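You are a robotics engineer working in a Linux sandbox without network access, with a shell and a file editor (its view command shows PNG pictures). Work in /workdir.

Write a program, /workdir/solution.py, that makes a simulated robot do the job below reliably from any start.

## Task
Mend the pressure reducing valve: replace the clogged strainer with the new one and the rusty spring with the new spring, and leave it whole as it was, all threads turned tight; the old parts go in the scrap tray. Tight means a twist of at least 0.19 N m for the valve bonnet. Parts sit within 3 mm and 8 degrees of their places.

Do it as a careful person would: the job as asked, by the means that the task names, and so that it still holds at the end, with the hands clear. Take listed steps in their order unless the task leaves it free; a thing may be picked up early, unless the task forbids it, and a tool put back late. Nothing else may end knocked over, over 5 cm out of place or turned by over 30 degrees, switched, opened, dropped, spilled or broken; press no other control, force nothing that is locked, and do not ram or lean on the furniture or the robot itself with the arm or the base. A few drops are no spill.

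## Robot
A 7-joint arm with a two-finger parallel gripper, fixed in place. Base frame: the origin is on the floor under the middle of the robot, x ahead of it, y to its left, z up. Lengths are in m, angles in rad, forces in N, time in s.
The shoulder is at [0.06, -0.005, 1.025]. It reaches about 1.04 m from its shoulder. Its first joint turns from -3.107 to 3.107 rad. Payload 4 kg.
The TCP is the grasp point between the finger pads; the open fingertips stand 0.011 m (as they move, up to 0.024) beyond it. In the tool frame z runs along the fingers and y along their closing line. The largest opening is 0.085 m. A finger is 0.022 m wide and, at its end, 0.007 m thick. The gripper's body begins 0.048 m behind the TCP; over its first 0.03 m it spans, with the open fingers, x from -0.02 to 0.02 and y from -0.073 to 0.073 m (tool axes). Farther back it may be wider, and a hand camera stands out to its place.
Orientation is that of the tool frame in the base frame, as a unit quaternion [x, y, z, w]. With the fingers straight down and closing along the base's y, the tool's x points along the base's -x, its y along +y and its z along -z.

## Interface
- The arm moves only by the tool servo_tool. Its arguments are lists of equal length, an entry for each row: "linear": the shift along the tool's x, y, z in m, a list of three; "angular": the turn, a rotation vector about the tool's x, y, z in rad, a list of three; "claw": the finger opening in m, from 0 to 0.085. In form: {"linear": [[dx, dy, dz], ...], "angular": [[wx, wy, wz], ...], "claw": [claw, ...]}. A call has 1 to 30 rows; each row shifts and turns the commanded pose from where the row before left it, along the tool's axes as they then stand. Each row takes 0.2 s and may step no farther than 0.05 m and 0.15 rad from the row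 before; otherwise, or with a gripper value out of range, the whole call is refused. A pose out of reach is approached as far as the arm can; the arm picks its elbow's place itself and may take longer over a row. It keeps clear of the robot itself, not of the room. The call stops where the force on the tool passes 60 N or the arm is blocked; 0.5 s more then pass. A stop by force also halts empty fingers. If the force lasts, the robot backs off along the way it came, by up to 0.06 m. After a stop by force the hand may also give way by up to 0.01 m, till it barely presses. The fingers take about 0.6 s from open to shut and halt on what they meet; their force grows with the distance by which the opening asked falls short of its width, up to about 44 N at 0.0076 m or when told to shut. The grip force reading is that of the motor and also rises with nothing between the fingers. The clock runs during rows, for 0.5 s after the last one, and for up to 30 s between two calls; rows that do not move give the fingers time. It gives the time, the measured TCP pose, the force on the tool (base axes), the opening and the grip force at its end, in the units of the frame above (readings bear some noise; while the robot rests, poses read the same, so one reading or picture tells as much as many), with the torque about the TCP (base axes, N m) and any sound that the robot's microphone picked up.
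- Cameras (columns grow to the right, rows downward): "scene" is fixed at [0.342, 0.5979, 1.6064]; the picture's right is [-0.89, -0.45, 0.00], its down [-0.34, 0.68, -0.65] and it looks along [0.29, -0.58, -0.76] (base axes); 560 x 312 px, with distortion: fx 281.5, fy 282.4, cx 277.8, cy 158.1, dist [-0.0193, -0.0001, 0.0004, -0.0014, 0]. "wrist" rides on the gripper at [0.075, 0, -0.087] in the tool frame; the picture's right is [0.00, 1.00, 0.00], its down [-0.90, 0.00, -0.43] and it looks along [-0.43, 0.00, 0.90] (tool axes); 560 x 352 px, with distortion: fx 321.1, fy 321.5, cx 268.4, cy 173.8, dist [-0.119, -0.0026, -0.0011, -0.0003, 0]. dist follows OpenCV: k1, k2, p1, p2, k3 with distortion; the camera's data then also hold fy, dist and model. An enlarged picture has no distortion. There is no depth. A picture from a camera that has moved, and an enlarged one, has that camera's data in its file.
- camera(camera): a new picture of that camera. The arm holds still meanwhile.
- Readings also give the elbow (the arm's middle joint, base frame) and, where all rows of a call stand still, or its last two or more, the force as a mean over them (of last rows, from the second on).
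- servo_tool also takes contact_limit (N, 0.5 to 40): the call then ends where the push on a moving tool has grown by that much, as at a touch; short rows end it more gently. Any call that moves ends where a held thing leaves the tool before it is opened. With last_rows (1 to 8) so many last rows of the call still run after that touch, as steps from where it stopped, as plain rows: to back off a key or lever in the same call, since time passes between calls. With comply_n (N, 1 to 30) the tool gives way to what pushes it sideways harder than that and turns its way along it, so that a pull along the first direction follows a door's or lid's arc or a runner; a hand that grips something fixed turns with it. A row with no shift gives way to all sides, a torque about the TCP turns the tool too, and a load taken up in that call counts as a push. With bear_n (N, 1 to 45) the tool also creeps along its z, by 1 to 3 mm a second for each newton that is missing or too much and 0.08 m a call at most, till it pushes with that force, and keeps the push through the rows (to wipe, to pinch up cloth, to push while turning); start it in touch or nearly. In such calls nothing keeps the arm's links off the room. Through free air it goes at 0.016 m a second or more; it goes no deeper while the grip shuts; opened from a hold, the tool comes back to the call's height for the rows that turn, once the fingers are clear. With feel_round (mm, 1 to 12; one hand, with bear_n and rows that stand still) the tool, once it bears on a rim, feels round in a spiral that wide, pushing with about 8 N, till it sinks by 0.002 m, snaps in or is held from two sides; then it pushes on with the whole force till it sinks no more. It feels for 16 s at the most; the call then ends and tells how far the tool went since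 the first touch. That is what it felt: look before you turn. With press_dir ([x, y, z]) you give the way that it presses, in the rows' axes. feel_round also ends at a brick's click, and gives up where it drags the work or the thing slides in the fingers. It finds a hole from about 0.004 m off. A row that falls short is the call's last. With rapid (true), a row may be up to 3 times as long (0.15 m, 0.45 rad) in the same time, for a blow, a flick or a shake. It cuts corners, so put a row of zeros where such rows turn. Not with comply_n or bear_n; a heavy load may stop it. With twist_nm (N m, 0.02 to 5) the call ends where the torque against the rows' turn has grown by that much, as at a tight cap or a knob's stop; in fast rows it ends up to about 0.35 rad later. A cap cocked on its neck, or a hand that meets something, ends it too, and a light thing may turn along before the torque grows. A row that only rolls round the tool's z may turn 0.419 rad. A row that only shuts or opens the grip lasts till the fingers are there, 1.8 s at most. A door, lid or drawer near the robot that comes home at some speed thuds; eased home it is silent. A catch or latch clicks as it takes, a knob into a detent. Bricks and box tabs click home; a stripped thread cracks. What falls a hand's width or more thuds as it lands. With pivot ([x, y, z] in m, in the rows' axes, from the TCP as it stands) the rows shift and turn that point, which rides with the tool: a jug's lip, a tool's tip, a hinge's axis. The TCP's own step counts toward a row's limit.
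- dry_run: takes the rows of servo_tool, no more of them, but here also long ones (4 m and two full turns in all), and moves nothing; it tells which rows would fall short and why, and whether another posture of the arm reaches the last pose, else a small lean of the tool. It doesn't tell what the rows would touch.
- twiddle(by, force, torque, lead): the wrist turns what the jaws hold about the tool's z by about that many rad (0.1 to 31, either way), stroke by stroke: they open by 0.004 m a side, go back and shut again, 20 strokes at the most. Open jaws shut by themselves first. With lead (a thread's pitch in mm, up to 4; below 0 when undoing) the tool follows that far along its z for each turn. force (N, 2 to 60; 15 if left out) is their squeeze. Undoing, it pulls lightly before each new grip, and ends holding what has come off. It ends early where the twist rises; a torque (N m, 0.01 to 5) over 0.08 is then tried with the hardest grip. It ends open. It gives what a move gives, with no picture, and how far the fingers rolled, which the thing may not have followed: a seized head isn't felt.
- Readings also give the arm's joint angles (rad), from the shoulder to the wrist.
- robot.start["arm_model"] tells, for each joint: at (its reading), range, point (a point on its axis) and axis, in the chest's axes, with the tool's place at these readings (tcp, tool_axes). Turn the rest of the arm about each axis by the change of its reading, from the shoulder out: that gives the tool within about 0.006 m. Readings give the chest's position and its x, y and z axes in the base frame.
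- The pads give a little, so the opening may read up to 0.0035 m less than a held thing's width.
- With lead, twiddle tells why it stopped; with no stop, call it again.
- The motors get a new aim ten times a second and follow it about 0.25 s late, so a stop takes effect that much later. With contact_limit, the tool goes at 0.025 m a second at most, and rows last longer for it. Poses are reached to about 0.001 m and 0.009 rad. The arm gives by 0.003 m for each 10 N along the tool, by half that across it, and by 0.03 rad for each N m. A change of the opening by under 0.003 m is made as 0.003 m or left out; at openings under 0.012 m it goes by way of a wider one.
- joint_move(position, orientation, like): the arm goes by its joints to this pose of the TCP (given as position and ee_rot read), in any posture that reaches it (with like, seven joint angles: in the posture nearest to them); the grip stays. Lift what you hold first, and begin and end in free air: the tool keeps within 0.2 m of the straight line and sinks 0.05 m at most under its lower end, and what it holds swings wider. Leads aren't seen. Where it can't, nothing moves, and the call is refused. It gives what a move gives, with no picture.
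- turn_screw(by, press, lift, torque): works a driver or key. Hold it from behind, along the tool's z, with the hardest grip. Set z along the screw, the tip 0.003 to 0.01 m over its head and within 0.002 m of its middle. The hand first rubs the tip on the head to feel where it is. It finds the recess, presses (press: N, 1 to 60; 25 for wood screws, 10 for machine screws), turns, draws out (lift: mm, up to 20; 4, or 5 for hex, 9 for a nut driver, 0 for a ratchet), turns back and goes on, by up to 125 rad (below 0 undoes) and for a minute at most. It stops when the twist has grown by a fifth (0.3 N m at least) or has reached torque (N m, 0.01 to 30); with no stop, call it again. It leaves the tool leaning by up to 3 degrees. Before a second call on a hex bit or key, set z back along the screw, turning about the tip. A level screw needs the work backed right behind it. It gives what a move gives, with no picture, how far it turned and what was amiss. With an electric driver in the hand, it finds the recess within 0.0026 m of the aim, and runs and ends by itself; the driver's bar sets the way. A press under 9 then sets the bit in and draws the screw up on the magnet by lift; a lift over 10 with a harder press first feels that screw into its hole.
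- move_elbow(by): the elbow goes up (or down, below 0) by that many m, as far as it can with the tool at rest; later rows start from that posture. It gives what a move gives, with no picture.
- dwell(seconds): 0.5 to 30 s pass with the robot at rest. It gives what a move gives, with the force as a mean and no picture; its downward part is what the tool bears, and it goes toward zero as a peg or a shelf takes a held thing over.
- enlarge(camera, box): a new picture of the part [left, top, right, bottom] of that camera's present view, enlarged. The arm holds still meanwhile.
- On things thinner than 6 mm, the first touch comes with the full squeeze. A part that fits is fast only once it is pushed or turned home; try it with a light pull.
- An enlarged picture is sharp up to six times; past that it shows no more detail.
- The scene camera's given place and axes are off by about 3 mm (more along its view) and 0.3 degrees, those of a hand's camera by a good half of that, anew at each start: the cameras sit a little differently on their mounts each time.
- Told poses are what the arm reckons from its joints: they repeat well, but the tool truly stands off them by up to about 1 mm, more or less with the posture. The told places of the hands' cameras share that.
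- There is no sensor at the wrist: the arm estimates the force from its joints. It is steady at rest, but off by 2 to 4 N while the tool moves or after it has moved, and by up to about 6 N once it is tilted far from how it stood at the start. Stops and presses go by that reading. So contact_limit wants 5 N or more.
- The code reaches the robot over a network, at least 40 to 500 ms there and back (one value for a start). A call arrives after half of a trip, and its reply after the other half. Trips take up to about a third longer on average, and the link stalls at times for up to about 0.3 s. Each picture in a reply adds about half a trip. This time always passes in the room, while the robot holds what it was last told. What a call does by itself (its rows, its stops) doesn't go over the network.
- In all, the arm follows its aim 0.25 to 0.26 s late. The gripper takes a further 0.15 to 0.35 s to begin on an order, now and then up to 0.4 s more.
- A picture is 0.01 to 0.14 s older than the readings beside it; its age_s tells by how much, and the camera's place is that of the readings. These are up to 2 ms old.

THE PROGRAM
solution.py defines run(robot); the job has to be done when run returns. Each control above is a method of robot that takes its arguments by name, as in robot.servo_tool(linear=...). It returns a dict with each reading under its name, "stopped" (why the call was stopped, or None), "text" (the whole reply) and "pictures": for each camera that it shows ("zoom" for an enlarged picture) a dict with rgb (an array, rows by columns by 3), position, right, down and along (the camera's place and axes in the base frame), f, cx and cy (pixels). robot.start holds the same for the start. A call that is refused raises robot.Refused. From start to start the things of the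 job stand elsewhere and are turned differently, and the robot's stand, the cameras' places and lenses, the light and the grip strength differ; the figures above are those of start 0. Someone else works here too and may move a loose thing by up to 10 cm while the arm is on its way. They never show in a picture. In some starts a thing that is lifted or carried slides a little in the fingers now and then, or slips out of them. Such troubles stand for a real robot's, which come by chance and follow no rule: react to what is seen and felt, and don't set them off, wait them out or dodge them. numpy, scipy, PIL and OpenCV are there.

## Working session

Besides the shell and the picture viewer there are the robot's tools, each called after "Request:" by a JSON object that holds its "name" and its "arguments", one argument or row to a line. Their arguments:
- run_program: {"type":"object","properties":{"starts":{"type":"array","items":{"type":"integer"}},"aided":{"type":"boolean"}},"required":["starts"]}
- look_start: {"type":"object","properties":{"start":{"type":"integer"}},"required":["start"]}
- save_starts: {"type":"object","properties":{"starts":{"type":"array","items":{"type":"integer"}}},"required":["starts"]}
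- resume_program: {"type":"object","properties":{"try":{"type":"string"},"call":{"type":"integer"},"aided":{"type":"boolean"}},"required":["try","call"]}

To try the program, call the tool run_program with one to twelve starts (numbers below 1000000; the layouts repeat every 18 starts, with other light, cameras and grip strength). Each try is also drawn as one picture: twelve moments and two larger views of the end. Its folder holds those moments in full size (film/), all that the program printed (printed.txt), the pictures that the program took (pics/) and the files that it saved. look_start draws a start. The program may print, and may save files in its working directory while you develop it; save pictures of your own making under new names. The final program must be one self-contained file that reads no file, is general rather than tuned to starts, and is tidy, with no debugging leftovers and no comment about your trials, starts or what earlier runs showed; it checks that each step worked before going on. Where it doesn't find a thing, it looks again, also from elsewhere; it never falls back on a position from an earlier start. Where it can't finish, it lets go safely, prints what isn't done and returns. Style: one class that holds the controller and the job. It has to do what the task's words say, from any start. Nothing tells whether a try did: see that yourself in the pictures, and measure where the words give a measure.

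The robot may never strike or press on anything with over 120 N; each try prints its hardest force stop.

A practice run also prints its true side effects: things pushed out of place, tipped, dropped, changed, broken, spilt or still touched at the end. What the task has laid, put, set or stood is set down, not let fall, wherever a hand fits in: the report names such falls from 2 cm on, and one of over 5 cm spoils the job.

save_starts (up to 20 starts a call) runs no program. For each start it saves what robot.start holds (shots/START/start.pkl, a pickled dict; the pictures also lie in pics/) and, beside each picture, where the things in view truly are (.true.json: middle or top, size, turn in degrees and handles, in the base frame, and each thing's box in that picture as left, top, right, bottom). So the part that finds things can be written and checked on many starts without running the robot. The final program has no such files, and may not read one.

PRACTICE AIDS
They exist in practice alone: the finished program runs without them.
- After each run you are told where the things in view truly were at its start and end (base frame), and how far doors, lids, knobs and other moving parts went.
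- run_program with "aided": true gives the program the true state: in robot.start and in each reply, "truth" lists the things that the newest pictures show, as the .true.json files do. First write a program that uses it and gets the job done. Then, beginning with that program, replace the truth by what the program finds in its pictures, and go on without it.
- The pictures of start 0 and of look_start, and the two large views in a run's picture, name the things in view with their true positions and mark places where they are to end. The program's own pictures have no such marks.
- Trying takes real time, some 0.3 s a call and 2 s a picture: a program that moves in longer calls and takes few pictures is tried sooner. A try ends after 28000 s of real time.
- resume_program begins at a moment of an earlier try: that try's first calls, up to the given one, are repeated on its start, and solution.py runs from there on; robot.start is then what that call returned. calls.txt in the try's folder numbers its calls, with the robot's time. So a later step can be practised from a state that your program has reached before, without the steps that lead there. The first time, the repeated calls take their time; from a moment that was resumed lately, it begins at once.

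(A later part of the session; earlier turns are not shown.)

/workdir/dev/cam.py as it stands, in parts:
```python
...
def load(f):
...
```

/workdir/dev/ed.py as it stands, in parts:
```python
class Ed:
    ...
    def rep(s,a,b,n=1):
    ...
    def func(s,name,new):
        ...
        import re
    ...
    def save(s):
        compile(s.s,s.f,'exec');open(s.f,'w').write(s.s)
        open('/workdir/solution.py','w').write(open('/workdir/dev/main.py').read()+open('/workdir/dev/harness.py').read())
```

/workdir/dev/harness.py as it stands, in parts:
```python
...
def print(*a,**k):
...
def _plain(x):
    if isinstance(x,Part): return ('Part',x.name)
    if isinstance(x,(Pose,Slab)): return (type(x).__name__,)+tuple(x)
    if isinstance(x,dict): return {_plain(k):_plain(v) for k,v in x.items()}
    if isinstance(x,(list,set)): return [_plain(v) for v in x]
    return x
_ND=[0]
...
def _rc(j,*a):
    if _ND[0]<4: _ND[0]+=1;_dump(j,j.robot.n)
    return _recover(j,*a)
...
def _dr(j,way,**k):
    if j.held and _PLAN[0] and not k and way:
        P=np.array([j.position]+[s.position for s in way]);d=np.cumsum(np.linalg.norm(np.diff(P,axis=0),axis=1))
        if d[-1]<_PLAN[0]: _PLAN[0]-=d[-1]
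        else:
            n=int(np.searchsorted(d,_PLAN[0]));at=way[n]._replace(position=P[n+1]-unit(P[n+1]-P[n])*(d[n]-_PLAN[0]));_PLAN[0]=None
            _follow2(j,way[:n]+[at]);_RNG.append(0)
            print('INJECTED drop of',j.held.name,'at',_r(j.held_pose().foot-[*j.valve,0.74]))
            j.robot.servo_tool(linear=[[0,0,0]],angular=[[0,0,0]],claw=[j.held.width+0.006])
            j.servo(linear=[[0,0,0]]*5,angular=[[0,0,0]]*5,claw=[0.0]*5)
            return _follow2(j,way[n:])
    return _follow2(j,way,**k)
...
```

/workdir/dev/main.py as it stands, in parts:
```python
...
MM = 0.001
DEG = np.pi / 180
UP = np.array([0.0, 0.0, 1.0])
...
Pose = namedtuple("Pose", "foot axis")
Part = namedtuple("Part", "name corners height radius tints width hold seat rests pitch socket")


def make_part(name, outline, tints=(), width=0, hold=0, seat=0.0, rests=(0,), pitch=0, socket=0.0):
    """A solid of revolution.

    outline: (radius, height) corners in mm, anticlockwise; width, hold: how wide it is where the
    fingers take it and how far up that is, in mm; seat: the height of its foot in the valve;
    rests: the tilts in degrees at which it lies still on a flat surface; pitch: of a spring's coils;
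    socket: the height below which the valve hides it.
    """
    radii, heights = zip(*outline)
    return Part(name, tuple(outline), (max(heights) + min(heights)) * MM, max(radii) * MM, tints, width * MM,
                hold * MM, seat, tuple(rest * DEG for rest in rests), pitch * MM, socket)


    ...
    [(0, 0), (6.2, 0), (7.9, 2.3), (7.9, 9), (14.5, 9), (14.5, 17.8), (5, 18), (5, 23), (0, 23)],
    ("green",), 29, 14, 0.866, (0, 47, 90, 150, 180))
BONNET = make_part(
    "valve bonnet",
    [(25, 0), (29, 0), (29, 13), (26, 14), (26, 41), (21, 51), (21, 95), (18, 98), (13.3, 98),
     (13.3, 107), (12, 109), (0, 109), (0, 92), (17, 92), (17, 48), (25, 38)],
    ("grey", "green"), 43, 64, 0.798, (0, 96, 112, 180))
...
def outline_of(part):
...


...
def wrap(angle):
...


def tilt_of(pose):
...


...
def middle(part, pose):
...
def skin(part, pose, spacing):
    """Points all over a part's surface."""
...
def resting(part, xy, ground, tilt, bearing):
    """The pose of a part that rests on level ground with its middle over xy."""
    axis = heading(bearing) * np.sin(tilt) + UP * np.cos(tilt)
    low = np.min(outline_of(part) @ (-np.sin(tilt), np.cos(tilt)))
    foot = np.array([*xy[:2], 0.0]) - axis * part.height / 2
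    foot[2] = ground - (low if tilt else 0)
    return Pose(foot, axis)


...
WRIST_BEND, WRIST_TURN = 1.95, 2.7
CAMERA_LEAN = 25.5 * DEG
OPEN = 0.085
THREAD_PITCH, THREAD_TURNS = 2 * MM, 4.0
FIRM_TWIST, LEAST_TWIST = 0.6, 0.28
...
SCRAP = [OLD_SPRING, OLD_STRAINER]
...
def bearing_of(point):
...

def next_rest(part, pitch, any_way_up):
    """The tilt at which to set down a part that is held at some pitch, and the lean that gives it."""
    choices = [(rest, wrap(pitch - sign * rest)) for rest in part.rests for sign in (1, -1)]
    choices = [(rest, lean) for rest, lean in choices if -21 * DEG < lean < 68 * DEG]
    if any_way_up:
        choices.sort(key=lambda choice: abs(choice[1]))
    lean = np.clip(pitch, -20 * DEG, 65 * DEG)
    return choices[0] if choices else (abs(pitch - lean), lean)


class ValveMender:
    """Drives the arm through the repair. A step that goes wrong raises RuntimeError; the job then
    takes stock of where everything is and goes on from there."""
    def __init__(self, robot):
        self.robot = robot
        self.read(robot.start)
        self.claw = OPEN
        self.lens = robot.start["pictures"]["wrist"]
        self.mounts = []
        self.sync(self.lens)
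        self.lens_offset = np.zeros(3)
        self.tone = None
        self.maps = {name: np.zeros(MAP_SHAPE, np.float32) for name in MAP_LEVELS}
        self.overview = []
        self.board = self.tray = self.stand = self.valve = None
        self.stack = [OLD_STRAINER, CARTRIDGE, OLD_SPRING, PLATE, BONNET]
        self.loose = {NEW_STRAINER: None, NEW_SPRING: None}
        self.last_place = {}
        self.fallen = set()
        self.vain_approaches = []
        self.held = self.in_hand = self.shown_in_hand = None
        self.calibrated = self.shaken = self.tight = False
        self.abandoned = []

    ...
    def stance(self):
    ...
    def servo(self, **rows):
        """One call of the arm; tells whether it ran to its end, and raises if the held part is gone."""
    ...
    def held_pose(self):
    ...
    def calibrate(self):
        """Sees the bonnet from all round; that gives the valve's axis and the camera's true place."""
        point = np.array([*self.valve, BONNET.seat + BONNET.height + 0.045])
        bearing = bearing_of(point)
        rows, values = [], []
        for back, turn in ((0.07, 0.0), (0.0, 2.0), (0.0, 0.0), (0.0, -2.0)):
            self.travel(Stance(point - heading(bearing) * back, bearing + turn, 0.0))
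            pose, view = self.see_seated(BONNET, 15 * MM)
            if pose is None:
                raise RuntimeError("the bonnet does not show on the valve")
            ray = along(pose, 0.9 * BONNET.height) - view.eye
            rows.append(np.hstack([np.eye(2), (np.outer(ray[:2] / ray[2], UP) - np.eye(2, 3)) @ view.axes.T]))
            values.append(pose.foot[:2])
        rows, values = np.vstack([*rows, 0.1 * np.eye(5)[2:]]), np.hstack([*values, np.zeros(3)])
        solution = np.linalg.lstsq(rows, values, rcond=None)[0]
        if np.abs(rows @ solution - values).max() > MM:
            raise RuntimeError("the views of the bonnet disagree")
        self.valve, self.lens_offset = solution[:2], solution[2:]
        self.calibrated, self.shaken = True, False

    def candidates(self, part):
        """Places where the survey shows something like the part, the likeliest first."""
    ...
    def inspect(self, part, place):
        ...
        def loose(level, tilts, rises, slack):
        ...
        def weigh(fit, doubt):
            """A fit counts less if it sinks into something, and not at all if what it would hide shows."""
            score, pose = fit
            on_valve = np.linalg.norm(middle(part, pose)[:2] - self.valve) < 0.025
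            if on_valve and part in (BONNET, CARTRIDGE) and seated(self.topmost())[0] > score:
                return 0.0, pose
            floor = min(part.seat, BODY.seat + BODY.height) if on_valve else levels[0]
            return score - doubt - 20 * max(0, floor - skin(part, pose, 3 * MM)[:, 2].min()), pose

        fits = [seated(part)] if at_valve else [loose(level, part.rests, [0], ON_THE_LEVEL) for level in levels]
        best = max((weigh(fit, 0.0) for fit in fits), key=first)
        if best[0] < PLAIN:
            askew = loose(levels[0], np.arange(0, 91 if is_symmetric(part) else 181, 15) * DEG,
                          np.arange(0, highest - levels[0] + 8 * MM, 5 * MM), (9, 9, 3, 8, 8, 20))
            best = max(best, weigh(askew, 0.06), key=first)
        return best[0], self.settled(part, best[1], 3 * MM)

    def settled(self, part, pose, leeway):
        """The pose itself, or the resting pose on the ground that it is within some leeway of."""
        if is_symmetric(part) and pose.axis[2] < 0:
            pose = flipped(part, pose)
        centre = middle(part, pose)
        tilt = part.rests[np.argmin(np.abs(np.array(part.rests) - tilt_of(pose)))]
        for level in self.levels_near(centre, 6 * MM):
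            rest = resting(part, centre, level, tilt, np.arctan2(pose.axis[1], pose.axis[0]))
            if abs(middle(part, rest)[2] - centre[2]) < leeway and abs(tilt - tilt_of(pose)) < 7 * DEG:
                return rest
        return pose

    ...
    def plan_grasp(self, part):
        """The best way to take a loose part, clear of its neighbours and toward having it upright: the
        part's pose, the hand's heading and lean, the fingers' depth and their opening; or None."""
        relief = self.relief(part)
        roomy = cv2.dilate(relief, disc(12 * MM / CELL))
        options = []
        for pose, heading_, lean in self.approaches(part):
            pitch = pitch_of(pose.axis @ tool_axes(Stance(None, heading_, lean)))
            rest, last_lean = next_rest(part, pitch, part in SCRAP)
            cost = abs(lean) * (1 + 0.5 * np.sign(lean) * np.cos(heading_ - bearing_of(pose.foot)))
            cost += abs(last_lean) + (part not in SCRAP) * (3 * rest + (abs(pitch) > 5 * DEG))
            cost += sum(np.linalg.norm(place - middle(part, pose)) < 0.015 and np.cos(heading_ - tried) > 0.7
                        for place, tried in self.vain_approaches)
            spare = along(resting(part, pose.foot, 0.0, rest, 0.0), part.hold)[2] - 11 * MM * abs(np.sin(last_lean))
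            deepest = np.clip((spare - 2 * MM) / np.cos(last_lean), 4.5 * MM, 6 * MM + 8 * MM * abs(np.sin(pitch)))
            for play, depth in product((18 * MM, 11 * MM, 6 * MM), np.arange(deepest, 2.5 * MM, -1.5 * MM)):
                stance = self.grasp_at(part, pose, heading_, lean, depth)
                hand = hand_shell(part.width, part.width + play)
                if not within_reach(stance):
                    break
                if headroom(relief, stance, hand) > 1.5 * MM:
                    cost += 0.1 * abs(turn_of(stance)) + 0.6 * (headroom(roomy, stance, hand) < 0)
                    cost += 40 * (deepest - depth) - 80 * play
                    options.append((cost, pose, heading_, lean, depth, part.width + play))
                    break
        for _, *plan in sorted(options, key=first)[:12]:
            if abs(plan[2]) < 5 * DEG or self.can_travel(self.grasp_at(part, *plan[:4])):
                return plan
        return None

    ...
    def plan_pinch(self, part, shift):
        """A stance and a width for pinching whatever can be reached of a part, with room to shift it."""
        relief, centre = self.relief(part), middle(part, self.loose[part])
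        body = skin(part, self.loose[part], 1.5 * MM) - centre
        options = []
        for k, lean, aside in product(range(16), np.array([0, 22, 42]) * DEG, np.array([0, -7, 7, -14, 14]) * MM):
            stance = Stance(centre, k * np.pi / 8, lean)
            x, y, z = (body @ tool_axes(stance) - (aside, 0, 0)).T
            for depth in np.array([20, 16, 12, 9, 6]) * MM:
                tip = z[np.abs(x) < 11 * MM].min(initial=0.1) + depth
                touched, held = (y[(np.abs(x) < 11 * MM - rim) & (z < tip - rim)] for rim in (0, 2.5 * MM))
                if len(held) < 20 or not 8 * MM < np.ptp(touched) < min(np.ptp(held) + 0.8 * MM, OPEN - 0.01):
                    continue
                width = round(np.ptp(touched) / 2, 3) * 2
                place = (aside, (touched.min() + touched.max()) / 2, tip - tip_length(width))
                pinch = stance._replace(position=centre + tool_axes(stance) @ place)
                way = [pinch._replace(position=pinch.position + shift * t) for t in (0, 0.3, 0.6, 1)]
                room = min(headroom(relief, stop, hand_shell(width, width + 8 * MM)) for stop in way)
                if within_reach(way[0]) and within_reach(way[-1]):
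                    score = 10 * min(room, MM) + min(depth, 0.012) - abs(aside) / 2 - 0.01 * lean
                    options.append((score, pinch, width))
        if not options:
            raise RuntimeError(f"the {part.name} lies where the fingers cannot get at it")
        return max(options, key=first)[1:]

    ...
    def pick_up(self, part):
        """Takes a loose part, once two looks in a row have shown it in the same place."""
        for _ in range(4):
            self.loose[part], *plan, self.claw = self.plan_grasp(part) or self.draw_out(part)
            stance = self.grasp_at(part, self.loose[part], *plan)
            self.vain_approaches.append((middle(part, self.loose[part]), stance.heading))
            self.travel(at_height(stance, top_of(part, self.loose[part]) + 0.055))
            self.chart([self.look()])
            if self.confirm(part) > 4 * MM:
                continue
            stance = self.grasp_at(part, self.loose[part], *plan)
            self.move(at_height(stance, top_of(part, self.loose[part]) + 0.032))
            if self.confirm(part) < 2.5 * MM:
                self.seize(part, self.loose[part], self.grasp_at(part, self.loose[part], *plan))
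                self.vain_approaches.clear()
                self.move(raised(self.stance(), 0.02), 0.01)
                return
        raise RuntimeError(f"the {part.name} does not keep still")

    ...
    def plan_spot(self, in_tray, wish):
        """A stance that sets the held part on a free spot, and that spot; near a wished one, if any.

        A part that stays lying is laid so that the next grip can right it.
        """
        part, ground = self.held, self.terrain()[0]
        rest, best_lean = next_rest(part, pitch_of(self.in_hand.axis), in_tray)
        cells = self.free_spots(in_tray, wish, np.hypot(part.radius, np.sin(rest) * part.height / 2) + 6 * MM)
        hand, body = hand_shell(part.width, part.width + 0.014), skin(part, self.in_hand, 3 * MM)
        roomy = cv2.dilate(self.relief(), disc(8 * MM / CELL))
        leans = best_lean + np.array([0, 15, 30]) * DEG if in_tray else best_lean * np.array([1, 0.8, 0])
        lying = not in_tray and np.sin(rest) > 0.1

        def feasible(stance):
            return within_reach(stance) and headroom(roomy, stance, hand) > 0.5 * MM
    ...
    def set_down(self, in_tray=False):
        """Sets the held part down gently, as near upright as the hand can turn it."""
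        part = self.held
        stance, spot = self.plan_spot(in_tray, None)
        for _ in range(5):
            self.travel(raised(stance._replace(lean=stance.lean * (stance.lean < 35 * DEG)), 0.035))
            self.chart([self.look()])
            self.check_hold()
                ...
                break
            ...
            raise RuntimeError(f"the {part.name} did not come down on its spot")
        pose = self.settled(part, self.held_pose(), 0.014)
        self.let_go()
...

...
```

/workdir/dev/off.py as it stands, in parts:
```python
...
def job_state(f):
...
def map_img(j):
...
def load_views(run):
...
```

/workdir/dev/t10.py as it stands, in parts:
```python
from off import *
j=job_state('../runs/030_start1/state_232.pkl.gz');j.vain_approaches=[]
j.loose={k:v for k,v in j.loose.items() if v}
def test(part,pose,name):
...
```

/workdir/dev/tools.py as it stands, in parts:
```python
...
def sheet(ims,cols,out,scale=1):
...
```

View /tmp/a.png

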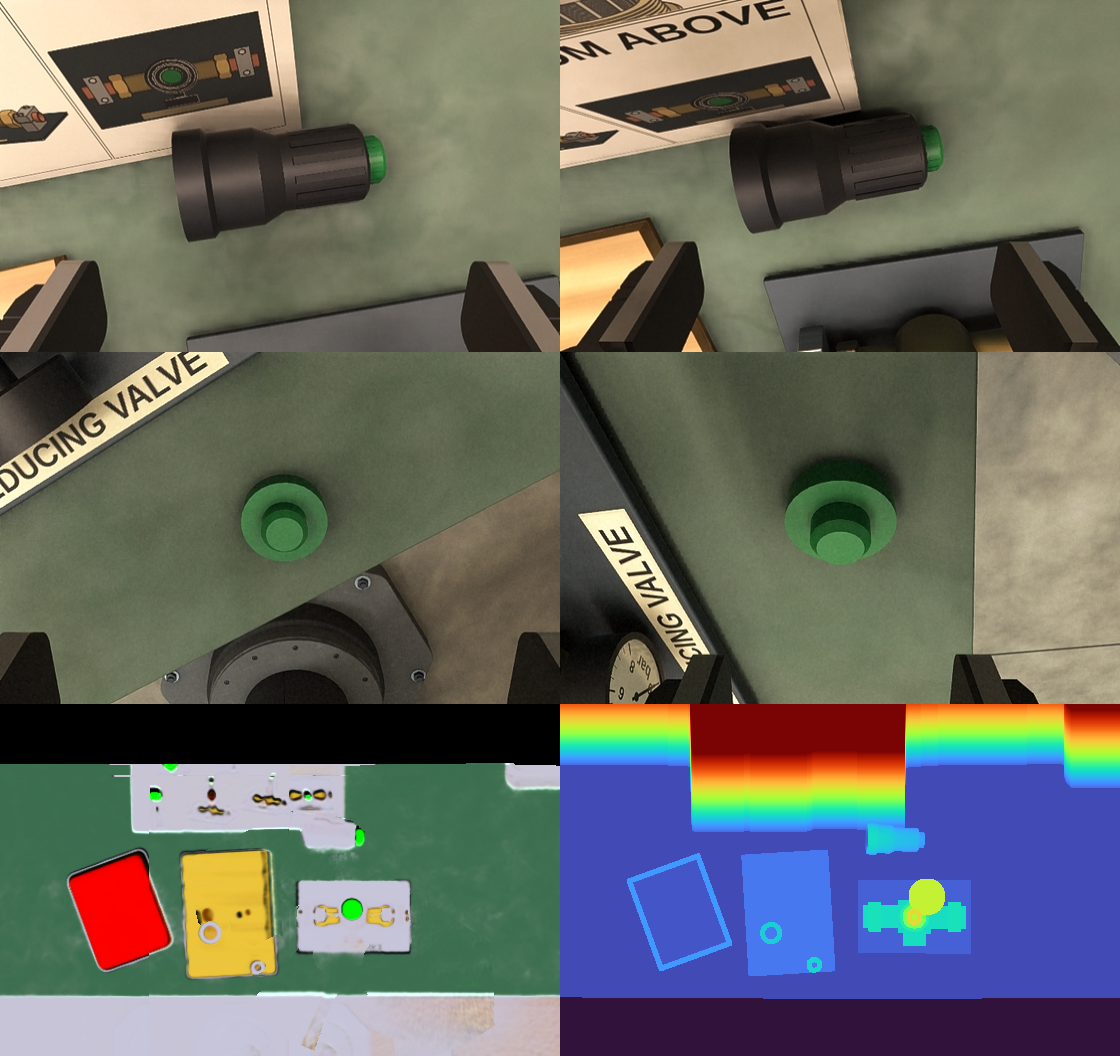

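```bash
cd /workdir/dev; python - <<'EOF'
from ed import Ed
e=Ed()
e.rep('hold seat rests pitch socket")','hold seat rests pitch socket pin")')
e.rep("rests=(0,), pitch=0, socket=0.0):","rests=(0,), pitch=0, socket=0.0, pin=0):")
e.rep("    socket: the height below which the valve hides it.\n","    socket: the height below which the valve hides it; pin: how much of its top bears no weight, in mm.\n")
e.rep("pitch * MM, socket)","pitch * MM, socket, pin * MM)")
e.rep('("green",), 29, 14, 0.866, (0, 47, 90, 150, 180))','("green",), 29, 14, 0.866, (0, 47, 90, 180), pin=5)')
e.rep("    low = np.min(outline_of(part) @ (-np.sin(tilt), np.cos(tilt)))\n","    low = np.min(np.minimum(outline_of(part), (np.inf, part.height - part.pin)) @ (-np.sin(tilt), np.cos(tilt)))\n")
e.rep("20 * max(0, floor - skin(part, pose, 3 * MM)[:, 2].min()), pose","20 * max(0, floor - part.pin - skin(part, pose, 3 * MM)[:, 2].min()), pose")
e.func('next_rest','''def next_rest(part, pitch, any_way_up):
    """How best to set down a part that is held at some pitch: a cost, the tilt at which it comes to rest,
    and the hand's lean. The part may rock a little way into its rest."""
    choices = []
    for rest, sign in product(part.rests, (1, -1)):
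        exact = wrap(pitch - sign * rest)
        lean = np.clip(exact, -20 * DEG, 67 * DEG)
        rocking = abs(exact - lean)
        cost = abs(lean) + 3 * rocking + 30 * max(0, rocking - ROCKING) + (0 if any_way_up else 3 * rest)
        choices.append((cost, rest, lean))
    return min(choices)
''')
e.rep("CAMERA_LEAN = 25.5 * DEG\n","CAMERA_LEAN = 25.5 * DEG\nROCKING = 12 * DEG\n")
e.rep('''            rest, last_lean = next_rest(part, pitch, part in SCRAP)
            cost = abs(lean) * (1 + 0.5 * np.sign(lean) * np.cos(heading_ - bearing_of(pose.foot)))
            cost += abs(last_lean) + (part not in SCRAP) * (3 * rest + (abs(pitch) > 5 * DEG))
            cost += sum(np.linalg.norm(place - middle(part, pose)) < 0.015 and np.cos(heading_ - tried) > 0.7
                        for place, tried in self.vain_approaches)
''','''            cost, rest, last_lean = next_rest(part, pitch, part in SCRAP)
            cost += abs(lean) * (1 + 0.5 * np.sign(lean) * np.cos(heading_ - bearing_of(pose.foot)))
            cost += part not in SCRAP and abs(pitch) > 5 * DEG
            cost += sum(np.linalg.norm((mishap.position - middle(part, pose))[:2]) < 0.04
                        and np.cos(heading_ - mishap.heading) > 0.7 for mishap in self.mishaps)
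''')
e.rep('''            for play, depth in product((18 * MM, 11 * MM, 6 * MM), np.arange(deepest, 2.5 * MM, -1.5 * MM)):
''','''            depths = np.arange(deepest, -MM if tilt_of(pose) > 170 * DEG else 2.5 * MM, -1.5 * MM)
            for play, depth in product((18 * MM, 11 * MM, 6 * MM), depths):
''')
e.rep("        rest, best_lean = next_rest(","        _, rest, best_lean = next_rest(")
e.rep("            self.vain_approaches.append((middle(part, self.loose[part]), stance.heading))\n","")
e.rep("                self.vain_approaches.clear()\n","")
e.rep("        self.vain_approaches = []\n","        self.mishaps = []\n")
e.rep("                self.shaken = True\n","                self.shaken = True\n                self.mishaps.append(self.stance())\n")
e.rep('''    def settled(self, part, pose, leeway):
        """The pose itself, or the resting pose on the ground that it is within some leeway of."""''','''    def settled(self, part, pose, leeway, rocking):
        """The pose itself, or the resting pose on the ground that is near enough in height and tilt."""''')
e.rep("abs(tilt - tilt_of(pose)) < 7 * DEG:","abs(tilt - tilt_of(pose)) < rocking:")
e.rep("self.settled(part, best[1], 3 * MM)","self.settled(part, best[1], 3 * MM, 7 * DEG)")
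e.rep("self.settled(part, self.held_pose(), 0.014)","self.settled(part, self.held_pose(), 0.014, 1.5 * ROCKING)")
e.rep('''        for k, lean, aside in product(range(16), np.array([0, 22, 42]) * DEG, np.array([0, -7, 7, -14, 14]) * MM):
''','''        asides = np.arange(-2, 3) * max(7 * MM, part.height / 5.5)
        for k, lean, aside in product(range(16), np.array([0, 22, 42]) * DEG, asides):
''')
e.rep("np.array([20, 16, 12, 9, 6]) * MM","np.array([26, 20, 16, 12, 9, 6]) * MM")
e.rep("min(depth, 0.012) - abs(aside) / 2 - 0.01 * lean","min(depth, 0.012) - 0.02 * abs(aside) / part.height - 0.01 * lean")
e.save()
h=Ed('/workdir/dev/harness.py')
h.rep('''            j.servo(linear=[[0,0,0]]*5,angular''','''            j.robot.servo_tool(linear=[(UP*0.015@j.axes).tolist()]*3,angular=[[0,0,0]]*3,claw=[j.held.width+0.006]*3)
            j.servo(linear=[[0,0,0]]*5,angular''')
h.rep("if isinstance(x,(Pose,Slab))","if isinstance(x,(Pose,Slab,Stance))")
h.rep("if _ND[0]<4:","if _ND[0]<8:")
h.save()
EOF
sed -i 's/vain_approaches/mishaps/; s/,.014)/,.014,.3)/; s/150\*DEG/180*DEG/' t10.py
cat >> t10.py <<'EOF'
j=job_state('../runs/031_start2/state_162.pkl.gz');j.mishaps=[];p=j.loose[BONNET];j.loose={k:v for k,v in j.loose.items() if v}
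test(BONNET,p,'leaflet bonnet')
EOF
python t10.py
```

```text
bonnet0 0 grasp turn 30 lean 0 pitch 96 spot [ 656. -326.] turn -85 lean 0 tilt 96 t1
bonnet0 1 grasp turn -85 lean -32 pitch 64 spot [ 676. -350.] turn 0 lean 64 tilt 0 t1
bonnet0 2 grasp turn 0 lean -0 pitch 0 DONE
bonnet90 0 grasp turn 120 lean -29 pitch 67 spot [ 688. -322.] turn 0 lean 67 tilt 0 t1
bonnet90 1 grasp turn 0 lean -0 pitch 0 DONE
bonnet160 0 grasp turn 11 lean 0 pitch -96 spot [ 652. -358.] turn -87 lean 0 tilt 96 t1
bonnet160 1 grasp turn 93 lean -32 pitch 64 spot [ 676. -350.] turn 0 lean 64 tilt 0 t1
bonnet160 2 grasp turn 0 lean -0 pitch 0 DONE
bonnet200 0 grasp turn -129 lean -29 pitch 67 spot [ 632. -418.] turn 0 lean 67 tilt 0 t1
bonnet200 1 grasp turn 0 lean -0 pitch 0 DONE
bonnetdown 0 grasp turn -90 lean -25 pitch 155 spot [ 428. -390.] turn 0 lean 59 tilt 96 t1
bonnetdown 1 grasp turn 0 lean -32 pitch 64 spot [ 464. -494.] turn 0 lean 64 tilt 0 t1
bonnetdown 2 grasp turn 0 lean -0 pitch -0 DONE
cart0 0 grasp turn 30 lean 0 pitch 135 spot [ 456. -366.] turn 0 lean 57 tilt 78 t1
cart0 1 grasp turn 0 lean -32 pitch 46 spot [ 464. -494.] turn 0 lean 46 tilt 0 t1
cart0 2 grasp turn 0 lean -0 pitch -0 DONE
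cart160 0 grasp turn 11 lean 30 pitch -105 spot [ 648. -354.] turn -86 lean -20 tilt 78 t1
cart160 1 grasp turn 93 lean -12 pitch 66 spot [ 576. -490.] turn 0 lean 66 tilt 0 t2
cart160 2 grasp turn 0 lean -0 pitch -0 DONE
plate0 0 grasp turn -90 lean -12 pitch 168 spot [ 464. -390.] turn 0 lean 67 tilt 90 t1
plate0 1 grasp turn 0 lean -25 pitch 65 spot [ 464. -390.] turn 0 lean 65 tilt 0 t1
plate0 2 grasp turn 0 lean -0 pitch 0 DONE
plate90 0 grasp turn -90 lean -12 pitch 168 spot [ 464. -390.] turn 0 lean 67 tilt 90 t1
plate90 1 grasp turn 0 lean -25 pitch 65 spot [ 464. -390.] turn 0 lean 65 tilt 0 t1
plate90 2 grasp turn 0 lean -0 pitch 0 DONE
plate160 0 grasp turn -90 lean -12 pitch 168 spot [ 464. -390.] turn 0 lean 67 tilt 90 t1
plate160 1 grasp turn 0 lean -25 pitch 65 spot [ 464. -390.] turn 0 lean 65 tilt 0 t1
plate160 2 grasp turn 0 lean -0 pitch 0 DONE
farplate0 shift [-111.   46.    0.] pinch h 292 l 42 w 28 room 1.9 t2
farplate0 1 grasp turn 34 lean 15 pitch 62 spot [ 604. -482.] turn 0 lean 62 tilt 0 t1
farplate0 2 grasp turn 0 lean 15 pitch 15 spot [ 592. -474.] turn 0 lean 15 tilt 0 t1
farplate0 3 grasp turn 0 lean -0 pitch 0 DONE
farplate90 shift [-111.   46.    0.] pinch h 292 l 42 w 30 room 2.4 t2
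farplate90 1 grasp turn -57 lean 45 pitch -2 DONE
leaflet bonnet shift [-17. -42.   0.] pinch h 90 l 0 w 42 room 17.1 t1
leaflet bonnet 1 grasp turn -77 lean -29 pitch 67 spot [ 612. -334.] turn 0 lean 67 tilt 0 t1
leaflet bonnet 2 grasp turn 0 lean -0 pitch 0 DONE
```

Request:
{"name": "run_program", "arguments": {
  "starts": [7,2,16,0,4,6,8,13,15,17],
  "aided": true
}}

```text
start 7: the program ran to its end; ended at 784 s after 451 calls; force stops 0; side effects: none; picture: runs/032_start7/film.png
truly, at the start (base frame, m): new strainer middle [0.633, -0.014, 0.774], turned 179.0 degrees; new spring middle [0.569, -0.076, 0.777], turned -38.0 degrees; valve bonnet middle [0.665, -0.26, 0.853], turned -90.0 degrees; scrap top [0.67, 0.197, 0.744], turned -68.0 degrees
truly, at the end (base frame, m): valve bonnet middle [0.665, -0.26, 0.853], turned -155.0 degrees; clogged strainer middle [0.681, 0.178, 0.761], turned -50.0 degrees; rusty spring middle [0.633, 0.158, 0.764], turned -54.0 degrees; scrap top [0.67, 0.197, 0.744], turned -68.0 degrees; spares board middle [0.686, -0.018, 0.748], turned -89.0 degrees
INJECTED drop of spring plate at [-116.9, 0.5, 30.7]
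341 s: the spring plate slipped out of the fingers
403 s: the spring plate is not where it was
INJECTED drop of spring plate at [-95.8, 39.3, 50.5]
481 s: the spring plate slipped out of the fingers
534 s: the spring plate lay in a tight place
602 s: the spring plate is not where it was
The bonnet was turned 4.01 times, up to 0.77 N m.
The valve is mended.

start 2: the program ran to its end; ended at 677 s after 351 calls; force stops 0; side effects: none; picture: runs/032_start2/film.png
truly, at the start (base frame, m): new strainer middle [0.533, 0.127, 0.774], turned 102.0 degrees; new spring middle [0.47, 0.041, 0.777], turned 146.0 degrees; valve bonnet middle [0.565, -0.16, 0.853], turned -90.0 degrees; scrap top [0.575, 0.308, 0.744], turned -69.0 degrees; scrap tray middle [0.575, 0.308, 0.755], turned -69.0 degrees; spares board middle [0.57, 0.091, 0.748], turned -87.0 degrees
truly, at the end (base frame, m): valve bonnet middle [0.563, -0.162, 0.853], turned -146.0 degrees; clogged strainer middle [0.581, 0.287, 0.761], turned -31.0 degrees; rusty spring middle [0.533, 0.271, 0.764], turned -32.0 degrees; scrap top [0.575, 0.308, 0.744], turned -69.0 degrees; spares board middle [0.57, 0.091, 0.748], turned -87.0 degrees; reducing valve stand middle [0.563, -0.162, 0.775], turned -78.0 degrees
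INJECTED drop of valve bonnet at [-0.4, 0.2, 114.4]
151 s: the valve bonnet slipped out of the fingers
INJECTED drop of spring plate at [-1.8, -24.8, 146.1]
331 s: the spring plate slipped out of the fingers
The bonnet was turned 4.01 times, up to 0.63 N m.
The valve is mended.

start 16: the program ran to its end; ended at 741 s after 369 calls; force stops 0; side effects: none; picture: runs/032_start16/film.png
truly, at the start (base frame, m): new strainer middle [0.567, 0.048, 0.774], turned 179.0 degrees; new spring middle [0.514, -0.001, 0.777], turned 14.0 degrees; valve bonnet middle [0.615, -0.21, 0.853], turned -90.0 degrees; scrap top [0.575, 0.271, 0.744], turned -86.0 degrees
truly, at the end (base frame, m): valve bonnet middle [0.614, -0.209, 0.853], turned -158.0 degrees; clogged strainer middle [0.624, 0.25, 0.761], turned -42.0 degrees; rusty spring middle [0.572, 0.25, 0.764], turned -42.0 degrees; scrap top [0.575, 0.271, 0.744], turned -86.0 degrees; spares board middle [0.614, 0.037, 0.748], turned -86.0 degrees; reducing valve stand middle [0.614, -0.209, 0.775], turned -87.0 degrees
INJECTED drop of valve bonnet at [-1.3, 0.1, 112.5]
162 s: the valve bonnet slipped out of the fingers
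INJECTED drop of new strainer at [-47.5, 243.7, 40.0]
459 s: the new strainer slipped out of the fingers
The bonnet was turned 4.09 times, up to 0.68 N m.
The valve is mended.

start 0: the program ran to its end; ended at 699 s after 367 calls; force stops 0; side effects: none; picture: runs/032_start0/film.png
truly, at the start (base frame, m): new strainer middle [0.56, 0.128, 0.774], turned -139.0 degrees; new spring middle [0.624, 0.012, 0.777], turned 49.0 degrees; valve bonnet middle [0.665, -0.16, 0.853], turned -90.0 degrees; scrap top [0.665, 0.305, 0.744], turned -62.0 degrees
truly, at the end (base frame, m): valve bonnet middle [0.663, -0.16, 0.853], turned -162.0 degrees; clogged strainer middle [0.677, 0.286, 0.761], turned -39.0 degrees; rusty spring middle [0.631, 0.262, 0.764], turned -48.0 degrees; scrap top [0.665, 0.305, 0.744], turned -62.0 degrees; spares board middle [0.656, 0.066, 0.748], turned -85.0 degrees; reducing valve stand middle [0.663, -0.16, 0.775], turned -87.0 degrees
INJECTED drop of valve bonnet at [0.5, -0.0, 129.5]
155 s: the valve bonnet slipped out of the fingers
INJECTED drop of new spring at [-39.7, 161.6, 45.0]
493 s: the new spring slipped out of the fingers
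The bonnet was turned 4.03 times, up to 1.05 N m.
The valve is mended.

start 4: the program ran to its end; ended at 709 s after 360 calls; force stops 0; side effects: none; picture: runs/032_start4/film.png
truly, at the start (base frame, m): new strainer middle [0.427, 0.085, 0.759], turned -84.0 degrees; new spring middle [0.518, 0.04, 0.777], turned -84.0 degrees; valve bonnet middle [0.565, -0.16, 0.853], turned -90.0 degrees; scrap top [0.546, 0.309, 0.744], turned -64.0 degrees
truly, at the end (base frame, m): valve bonnet middle [0.564, -0.16, 0.853], turned -141.0 degrees; clogged strainer middle [0.567, 0.294, 0.761], turned -29.0 degrees; rusty spring middle [0.52, 0.273, 0.764], turned -29.0 degrees; scrap top [0.546, 0.309, 0.744], turned -64.0 degrees; spares board middle [0.594, 0.088, 0.748], turned -84.0 degrees; reducing valve stand middle [0.564, -0.16, 0.775], turned -76.0 degrees
INJECTED drop of valve bonnet at [0.5, 1.1, 130.7]
163 s: the valve bonnet slipped out of the fingers
The bonnet was turned 4.04 times, up to 0.86 N m.
The valve is mended.

start 6: the program ran to its end; ended at 1031 s after 536 calls; force stops 0; side effects: none; picture: runs/032_start6/film.png
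truly, at the start (base frame, m): new strainer middle [0.567, 0.191, 0.774], turned 75.0 degrees; new spring middle [0.573, 0.101, 0.777], turned 107.0 degrees; valve bonnet middle [0.665, -0.11, 0.853], turned -90.0 degrees; scrap top [0.704, 0.321, 0.744], turned -87.0 degrees
truly, at the end (base frame, m): valve bonnet middle [0.663, -0.112, 0.853], turned -147.0 degrees; clogged strainer middle [0.664, 0.299, 0.761], turned -37.0 degrees; rusty spring middle [0.823, -0.071, 0.752], turned -180.0 degrees; scrap top [0.704, 0.321, 0.744], turned -87.0 degrees; reducing valve stand middle [0.663, -0.112, 0.775], turned -75.0 degrees
INJECTED drop of valve bonnet at [0.3, -0.5, 116.2]
221 s: the valve bonnet slipped out of the fingers
INJECTED drop of rusty spring at [-1.7, 13.2, 125.5]
413 s: the rusty spring slipped out of the fingers
467 s: the rusty spring lay in a tight place
510 s: the rusty spring lay in a tight place
554 s: the rusty spring lay in a tight place
595 s: the rusty spring lay in a tight place
638 s: the rusty spring lay in a tight place
680 s: the rusty spring lay in a tight place
721 s: the rusty spring lay in a tight place
764 s: the rusty spring lay in a tight place
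The bonnet was turned 4.01 times, up to 1.05 N m.
Not done: the rusty spring is not in the scrap tray

start 8: the program ran to its end; ended at 677 s after 370 calls; force stops 0; side effects: none; picture: runs/032_start8/film.png
truly, at the start (base frame, m): new strainer middle [0.59, 0.108, 0.774], turned 41.0 degrees; new spring middle [0.631, -0.027, 0.777], turned 132.0 degrees; valve bonnet middle [0.665, -0.21, 0.853], turned -90.0 degrees; scrap top [0.64, 0.274, 0.744], turned -86.0 degrees
truly, at the end (base frame, m): valve bonnet middle [0.663, -0.209, 0.853], turned -156.0 degrees; clogged strainer middle [0.608, 0.251, 0.761], turned -43.0 degrees; rusty spring middle [0.656, 0.253, 0.764], turned -46.0 degrees; scrap top [0.64, 0.274, 0.744], turned -86.0 degrees; spares board middle [0.675, 0.025, 0.748], turned -90.0 degrees
INJECTED drop of valve bonnet at [-0.6, 1.2, 110.7]
145 s: the valve bonnet slipped out of the fingers
INJECTED drop of valve cartridge at [-3.1, 0.6, 89.1]
366 s: the valve cartridge slipped out of the fingers
The bonnet was turned 4.01 times, up to 0.69 N m.
The valve is mended.

start 13: the program ran to its end; ended at 936 s after 317 calls; force stops 0; side effects: none; picture: runs/032_start13/film.png
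truly, at the start (base frame, m): new strainer middle [0.476, 0.104, 0.774], turned -11.0 degrees; new spring middle [0.415, 0.13, 0.777], turned -16.0 degrees; valve bonnet middle [0.515, -0.16, 0.853], turned -90.0 degrees; scrap top [0.471, 0.29, 0.744], turned -91.0 degrees; reducing valve stand middle [0.515, -0.16, 0.775], turned -90.0 degrees
truly, at the end (base frame, m): new strainer middle [0.476, 0.104, 0.774], turned -11.0 degrees; valve cartridge middle [0.514, -0.159, 0.822], turned -84.0 degrees; new spring middle [0.415, 0.13, 0.777], turned -16.0 degrees; spring plate middle [0.976, -0.35, 0.747], turned -136.0 degrees; valve bonnet middle [0.649, -0.162, 0.794], turned -145.0 degrees; clogged strainer middle [0.514, -0.159, 0.809], turned -84.0 degrees; rusty spring middle [0.514, -0.159, 0.855], turned -83.0 degrees; scrap top [0.471, 0.29, 0.744], turned -91.0 degrees; spares board middle [0.523, 0.087, 0.748], turned -85.0 degrees; reducing valve stand middle [0.514, -0.159, 0.775], turned -84.0 degrees; reducing valve leaflet middle [0.796, 0.123, 0.873], turned -81.0 degrees
INJECTED drop of valve bonnet at [0.9, 0.6, 107.2]
171 s: the valve bonnet slipped out of the fingers
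INJECTED drop of spring plate at [10.9, -7.2, 148.7]
363 s: the spring plate slipped out of the fingers
498 s: the arm cannot get to where it should
562 s: the arm cannot get to where it should
625 s: the arm cannot get to where it should
687 s: the arm cannot get to where it should
748 s: the arm cannot get to where it should
810 s: the arm cannot get to where it should
872 s: the arm cannot get to where it should
934 s: the arm cannot get to where it should
Not done: the new strainer is not in the valve; the new spring is not in the valve; the spring plate is not in the valve; the valve bonnet is not in the valve; the rusty spring is not in the scrap tray; the clogged strainer is not in the scrap tray; the bonnet is not tightened

start 15: the program ran to its end; ended at 3326 s after 846 calls; force stops 0; side effects: rv cartridge is still touched; picture: runs/032_start15/film.png
truly, at the start (base frame, m): new strainer middle [0.458, 0.153, 0.774], turned 150.0 degrees; new spring middle [0.482, 0.028, 0.752], turned 4.0 degrees; valve bonnet middle [0.515, -0.11, 0.853], turned -90.0 degrees; scrap top [0.474, 0.367, 0.744], turned -95.0 degrees; reducing valve stand middle [0.515, -0.11, 0.775], turned -90.0 degrees
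truly, at the end (base frame, m): new strainer middle [0.458, 0.153, 0.774], turned 150.0 degrees; valve cartridge middle [0.178, -0.008, 0.065], turned -64.0 degrees; new spring middle [0.482, 0.028, 0.752], turned 4.0 degrees; spring plate middle [0.504, -0.283, 0.751], turned -109.0 degrees; valve bonnet middle [0.649, -0.182, 0.794], turned -159.0 degrees; clogged strainer middle [0.515, -0.111, 0.809], turned -90.0 degrees; rusty spring middle [0.516, 0.342, 0.764], turned -38.0 degrees; scrap top [0.474, 0.367, 0.744], turned -95.0 degrees; reducing valve stand middle [0.515, -0.11, 0.775], turned -90.0 degrees; spares board middle [0.502, 0.137, 0.748], turned -93.0 degrees; reducing valve leaflet middle [0.809, 0.017, 0.873], turned -75.0 degrees
INJECTED drop of valve cartridge at [1.5, -5.5, 104.0]
222 s: the valve cartridge slipped out of the fingers
624 s: the valve cartridge is nowhere to be seen
1004 s: the valve cartridge is nowhere to be seen
1406 s: the valve cartridge is nowhere to be seen
1793 s: the valve cartridge is nowhere to be seen
2177 s: the valve cartridge is nowhere to be seen
2553 s: the valve cartridge is nowhere to be seen
2920 s: the valve cartridge is nowhere to be seen
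3310 s: the valve cartridge is nowhere to be seen
Not done: the new strainer is not in the valve; the valve cartridge is not in the valve; the new spring is not in the valve; the spring plate is not in the valve; the valve bonnet is not in the valve; the clogged strainer is not in the scrap tray; the bonnet is not tightened

start 17: the program ran to its end; ended at 681 s after 381 calls; force stops 0; side effects: none; picture: runs/032_start17/film.png
truly, at the start (base frame, m): new strainer middle [0.605, 0.07, 0.774], turned -179.0 degrees; new spring middle [0.669, 0.07, 0.777], turned -111.0 degrees; valve bonnet middle [0.715, -0.21, 0.853], turned -90.0 degrees; scrap top [0.683, 0.27, 0.744], turned -84.0 degrees; scrap tray middle [0.683, 0.27, 0.755], turned -84.0 degrees; spares board middle [0.72, 0.038, 0.748], turned -95.0 degrees
truly, at the end (base frame, m): valve bonnet middle [0.715, -0.21, 0.853], turned -156.0 degrees; clogged strainer middle [0.656, 0.25, 0.761], turned -48.0 degrees; rusty spring middle [0.704, 0.254, 0.764], turned -50.0 degrees; scrap top [0.683, 0.27, 0.744], turned -84.0 degrees
INJECTED drop of valve cartridge at [-4.5, 5.1, 104.0]
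232 s: the valve cartridge slipped out of the fingers
INJECTED drop of new spring at [-46.3, 267.4, 42.2]
478 s: the new spring slipped out of the fingers
The bonnet was turned 4.00 times, up to 0.82 N m.
The valve is mended.
```

```bash
cd /workdir; awk '/INJECTED/{f=1} f' runs/032_start4/log.txt | cut -c1-220 | sed -n 1,24p; grep -n "" runs/032_start4/calls.txt | sed -n 84,130p | cut -c1-200; python - <<'EOF'
import pickle
V=pickle.load(open('/workdir/runs/032_start4/views.pkl','rb'))
last=None
for e in V:
    t=e['truth'].get('reducing valve stand',{}).get('yaw');b=e['truth'].get('valve bonnet',{})
    if t!=last or 70<e['n']<140: print(e['n'],t,b.get('yaw'),b.get('foot_top_z'))
    last=t
EOF
```

```text
!! INJECTED drop of valve bonnet at [0.5, 1.1, 130.7]
!! 163 s: the valve bonnet slipped out of the fingers
#66 t163 recover
  #77 survey: spares board [5.0, -2.5] -0 scrap tray [-2.0, 1.7] -0 reducing valve stand [-0.2, -1.5] 0
#77 t187 find valve bonnet
  #77 candidates: valve bonnet 19 [[522.1, 1.8], [552.3, -112.3], [548.2, -229.9], [577.7, -235.9]] true [0.565, -0.16, 0.861] cpu 45
  #81 inspect: valve bonnet near [565.7, -161.4] 0.70 at [564.4, -161.0, 852.5] tilt 0 err [-0.6, -1.0, -8.5] truetilt 0
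#81 t224 remove valve bonnet
  #83 watch: valve bonnet 0.47 at [564.0, -161.5, 852.5] tilt 0 err [-1.0, -1.5, -8.5] truetilt 0
  #117 see_in_hand: 0.59 [-0.7, 26.5] -0 | 0.59 [-0.5, 26.3] -0 | 0.59 [0.5, 25.4] -0 true ([0.5, 27.2], 0) gap 42.8
  #118 plan_spot: [540.0, -334.0] turn 0 lean -0
  #121 see_in_hand: 0.51 [-0.5, 26.3] -0 | 0.52 [-0.3, 25.9] -0 | 0.52 [-0.7, 27.1] -4 true ([-0.9, 27.9], 0) gap 42.4
  #121 check_hold: at [538.3, -335.0, 830.5] tilt 0 err [0.3, -1.0, 1.5] truetilt 0
  #121 plan_spot: [540.0, -334.0] turn 0 lean -0
    #124 servo_tool stop: row 6: the force on the tool chang F [-1.4, 0.2, 1.3] M [-0.01, -0.21, -0.05] z 0.8218 ('foot est 740.9', [0.74, 0.849]) 
  let_go at [540.3, -334.2, 795.4] tilt 0 err [0.3, -1.2, 0.4] truetilt 0 F [-1.4, 0.2, 1.3]
  #128 watch: valve bonnet 0.72 at [539.9, -335.0, 794.5] tilt 0 err [-0.1, -2.0, 0.5] truetilt 0
#128 t332 remove spring plate
  #130 watch: spring plate 0.82 at [564.1, -160.8, 877.5] tilt 0 err [0.1, -1.8, 0.5] truetilt 0
  #133 see_in_hand: 0.66 [-0.2, 20.4] 0 | 0.68 [-0.2, 19.1] 0 | 0.71 [-0.8, 20.4] 19 true ([-1.5, 20.0], 1) gap 28.9
  #134 plan_spot: [632.0, -334.0] turn 0 lean 0
  #137 see_in_hand: 0.69 [-0.2, 19.1] 0 | 0.69 [-0.2, 19.1] 0 | 0.68 [-0.6, 19.7] 24 true ([-1.7, 20.9], 1) gap 28.9
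  #137 check_hold: at [632.8, -334.5, 786.3] tilt 0 err [0.8, -1.5, 0.3] truetilt 1
  #137 plan_spot: [632.0, -334.0] turn 0 lean 0
84:84 233.4 s servo_tool
85:85 234.4 s servo_tool
86:86 237.6 s servo_tool
87:87 237.8 s camera
88:88 239.0 s servo_tool
89:89 240.9 s servo_tool
90:90 246.8 s servo_tool
91:91 248.2 s servo_tool
92:92 253.4 s servo_tool
93:93 253.7 s camera
94:94 254.8 s servo_tool
95:95 256.9 s servo_tool
96:96 262.1 s servo_tool
97:97 263.4 s servo_tool
98:98 268.6 s servo_tool
99:99 268.8 s camera
100:100 270.0 s servo_tool
101:101 271.9 s servo_tool
102:102 277.5 s servo_tool
103:103 278.9 s servo_tool
104:104 284.2 s servo_tool
105:105 284.5 s camera
106:106 285.6 s servo_tool
107:107 287.9 s servo_tool
108:108 293.1 s servo_tool
109:109 295.3 s servo_tool
110:110 300.1 s servo_tool
111:111 300.4 s camera
112:112 301.5 s servo_tool
113:113 303.6 s servo_tool
114:114 308.8 s servo_tool
115:115 310.2 s servo_tool
116:116 311.2 s servo_tool
117:117 311.5 s enlarge
118:118 314.2 s servo_tool
119:119 320.6 s servo_tool
120:120 320.8 s enlarge
121:121 321.7 s enlarge
122:122 324.0 s servo_tool
123:123 324.9 s servo_tool
124:124 327.0 s servo_tool
125:125 328.5 s servo_tool
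126:126 329.8 s servo_tool
127:127 331.6 s servo_tool
128:128 331.9 s enlarge
129:129 334.9 s servo_tool
130:130 335.2 s enlarge
3 -90.0 -90.0 [0.798, 0.907]
72 -90.0 -17.0 [0.806, 0.915]
74 -90.0 -17.0 [0.806, 0.915]
76 -90.0 -17.0 [0.806, 0.915]
79 -90.0 -17.0 [0.806, 0.915]
81 -90.0 -17.0 [0.806, 0.915]
83 -90.0 -17.0 [0.806, 0.915]
117 -76.0 0.0 [0.81, 0.919]
120 -76.0 -155.0 [0.775, 0.884]
121 -76.0 -155.0 [0.775, 0.884]
128 -76.0 -155.0 [0.74, 0.849]
130 -76.0 -155.0 [0.74, 0.849]
133 -76.0 -155.0 [0.74, 0.849]
136 -76.0 -155.0 [0.74, 0.849]
137 -76.0 -155.0 [0.74, 0.849]
```

```bash
cd /workdir/dev; awk '/INJECTED drop of rusty/{f=1} f' ../runs/032_start6/log.txt | cut -c1-200 | sed -n 1,32p; echo; grep -B12 -A3 "not where it was" ../runs/032_start7/log.txt | grep -v "see_in\|check_hold"| cut -c1-200; cat > t11.py <<'EOF'
from off import *
run='../runs/032_start6';V=load_views(run)
f=sorted(glob.glob(run+'/state_*'),key=lambda s:int(s.split('_')[-1].split('.')[0]));print(f)
j=job_state(f[3]);n=int(f[2].split('_')[-1].split('.')[0])
a=map_img(j)
e=[e for e in V if e['n']<n][-2:]
sheet([cv2.resize(x['pic']['rgb'],(560,352)) for x in e]+[a[:440,100:660][44:396],a[440:,100:660][44:396]],2,'/tmp/a.png')
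EOF
python t11.py
```

```text
!! INJECTED drop of rusty spring at [-1.7, 13.2, 125.5]
!! 413 s: the rusty spring slipped out of the fingers
#184 t413 recover
  #195 survey: spares board [-0.0, -0.3] 0 scrap tray [-2.5, 2.7] -1 reducing valve stand [-1.5, -0.2] 0
#195 t433 find rusty spring
  #195 candidates: rusty spring 9 [[821.0, -71.0], [751.0, 246.0], [635.0, 236.0], [705.0, 238.0]] true [0.822, -0.079, 0.752]
  #199 inspect: rusty spring near [663.9, -109.7] 0.03 at [661.7, -111.8, 855.0] tilt 0 err [-160.3, -32.8, 103.0] truetilt 90 cpu 7
  #203 inspect: rusty spring near [821.0, -71.0] 0.74 at [820.2, -80.5, 752.4] tilt 90 err [-1.8, -1.5, 0.4] truetilt 90
#203 t454 move_aside rusty spring
  #203 plan_grasp: None
  #203 plan_pinch: rusty spring shift [-84.9, 84.9, 0.0] h0 l22 w36
!! 467 s: the rusty spring lay in a tight place
#208 t467 recover
  #219 survey: spares board [-0.0, -1.0] 0 scrap tray [-1.8, 2.0] -1 reducing valve stand [-1.5, -0.2] 0
#219 t488 find rusty spring
  #219 candidates: rusty spring 8 [[823.0, -86.0], [755.0, 243.0], [709.0, 241.0], [639.0, 237.0]] true [0.823, -0.08, 0.752]
  #223 inspect: rusty spring near [823.0, -86.0] 0.73 at [821.9, -79.0, 752.4] tilt 90 err [-1.1, 1.0, 0.4] truetilt 90
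#223 t497 move_aside rusty spring
  #223 plan_grasp: None
  #223 plan_pinch: rusty spring shift [-84.9, 84.9, 0.0] h0 l22 w36
!! 510 s: the rusty spring lay in a tight place
#228 t510 recover
  #239 survey: spares board [-0.0, -0.3] 0 scrap tray [0.5, 2.7] -1 reducing valve stand [-1.5, -0.2] 0
#239 t530 find rusty spring
  #239 candidates: rusty spring 11 [[823.0, -72.0], [748.0, 243.0], [698.0, 239.0], [636.0, 237.0]] true [0.823, -0.079, 0.752]
  #243 inspect: rusty spring near [823.0, -72.0] 0.76 at [822.3, -78.0, 752.4] tilt 90 err [-0.7, 1.0, 0.4] truetilt 90
#243 t541 move_aside rusty spring
  #243 plan_grasp: None
  #243 plan_pinch: rusty spring shift [-84.9, 84.9, 0.0] h0 l22 w36
!! 554 s: the rusty spring lay in a tight place
#248 t554 recover
  #259 survey: spares board [0.7, -0.3] 0 scrap tray [-2.5, 2.0] -2 reducing valve stand [-1.5, -0.2] 0

  #228 watch: spring plate 0.80 at [568.6, -204.1, 746.5] tilt 180 err [-0.4, -0.1, -0.5] truetilt 180
  #232 plan_spot: [552.0, -258.0] turn 0 lean 67
  #235 plan_spot: [552.0, -258.0] turn 0 lean 26
    #238 servo_tool stop: row 7: the force on the tool chang F [0.7, -1.2, 1.5] M [0.25, -0.02, -0.15] z 0.7661 ('foot est 763.7', [0.733, 0.777]) 
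  let_go at [552.2, -257.9, 752.2] tilt 180 err [-0.8, -0.9, -2.8] truetilt 136 F [0.7, -1.2, 1.5]
  #242 watch: spring plate 0.59 at [560.1, -270.4, 746.5] tilt 180 err [-0.9, -0.4, -5.5] truetilt 154
#242 t396 install spring plate
  #243 plan_grasp: turn -135 lean -12 depth 0.1 open 47
  #246 watch: spring plate 0.36 at [566.3, -269.1, 746.5] tilt 180 err [5.3, 0.9, -5.5] truetilt 154
!! 403 s: the spring plate is not where it was
#246 t403 recover
  #257 survey: spares board [0.7, 0.3] -0 scrap tray [0.8, 0.8] 0 reducing valve stand [-1.2, 2.2] 0
#257 t431 find spring plate
--
#329 t571 install spring plate
  #330 plan_grasp: turn -68 lean -12 depth 0.1 open 47
  #333 watch: spring plate 0.77 at [556.6, -244.0, 746.5] tilt 180 err [-0.4, 3.0, -4.5] truetilt 180
  #335 watch: spring plate 0.59 at [556.5, -243.6, 746.5] tilt 180 err [-0.5, 3.4, -4.5] truetilt 180
  #339 plan_spot: [544.0, -302.0] turn 0 lean 67
  #342 plan_spot: [544.0, -302.0] turn 0 lean 67
    #345 servo_tool stop: row 8: the force on the tool chang F [0.9, -2.3, 2.4] M [0.26, -0.08, -0.26] z 0.7603 ('foot est 753.2', [0.737, 0.775]) 
  let_go at [544.5, -301.6, 751.0] tilt 101 err [3.5, -1.6, -5.0] truetilt 101 F [0.9, -2.3, 2.4]
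  #349 watch: spring plate 0.07 at [527.7, -288.3, 754.5] tilt 90 err [8.7, -3.3, 3.5] truetilt 0
!! 602 s: the spring plate is not where it was
#349 t602 recover
  #360 survey: spares board [1.5, 0.3] -0 scrap tray [0.8, 1.5] 0 reducing valve stand [-1.2, 1.5] 0
#360 t623 find spring plate
['../runs/032_start6/state_96.pkl.gz', '../runs/032_start6/state_184.pkl.gz', '../runs/032_start6/state_208.pkl.gz', '../runs/032_start6/state_228.pkl.gz', '../runs/032_start6/state_248.pkl.gz', '../runs/032_start6/state_268.pkl.gz', '../runs/032_start6/state_288.pkl.gz', '../runs/032_start6/state_308.pkl.gz']
```

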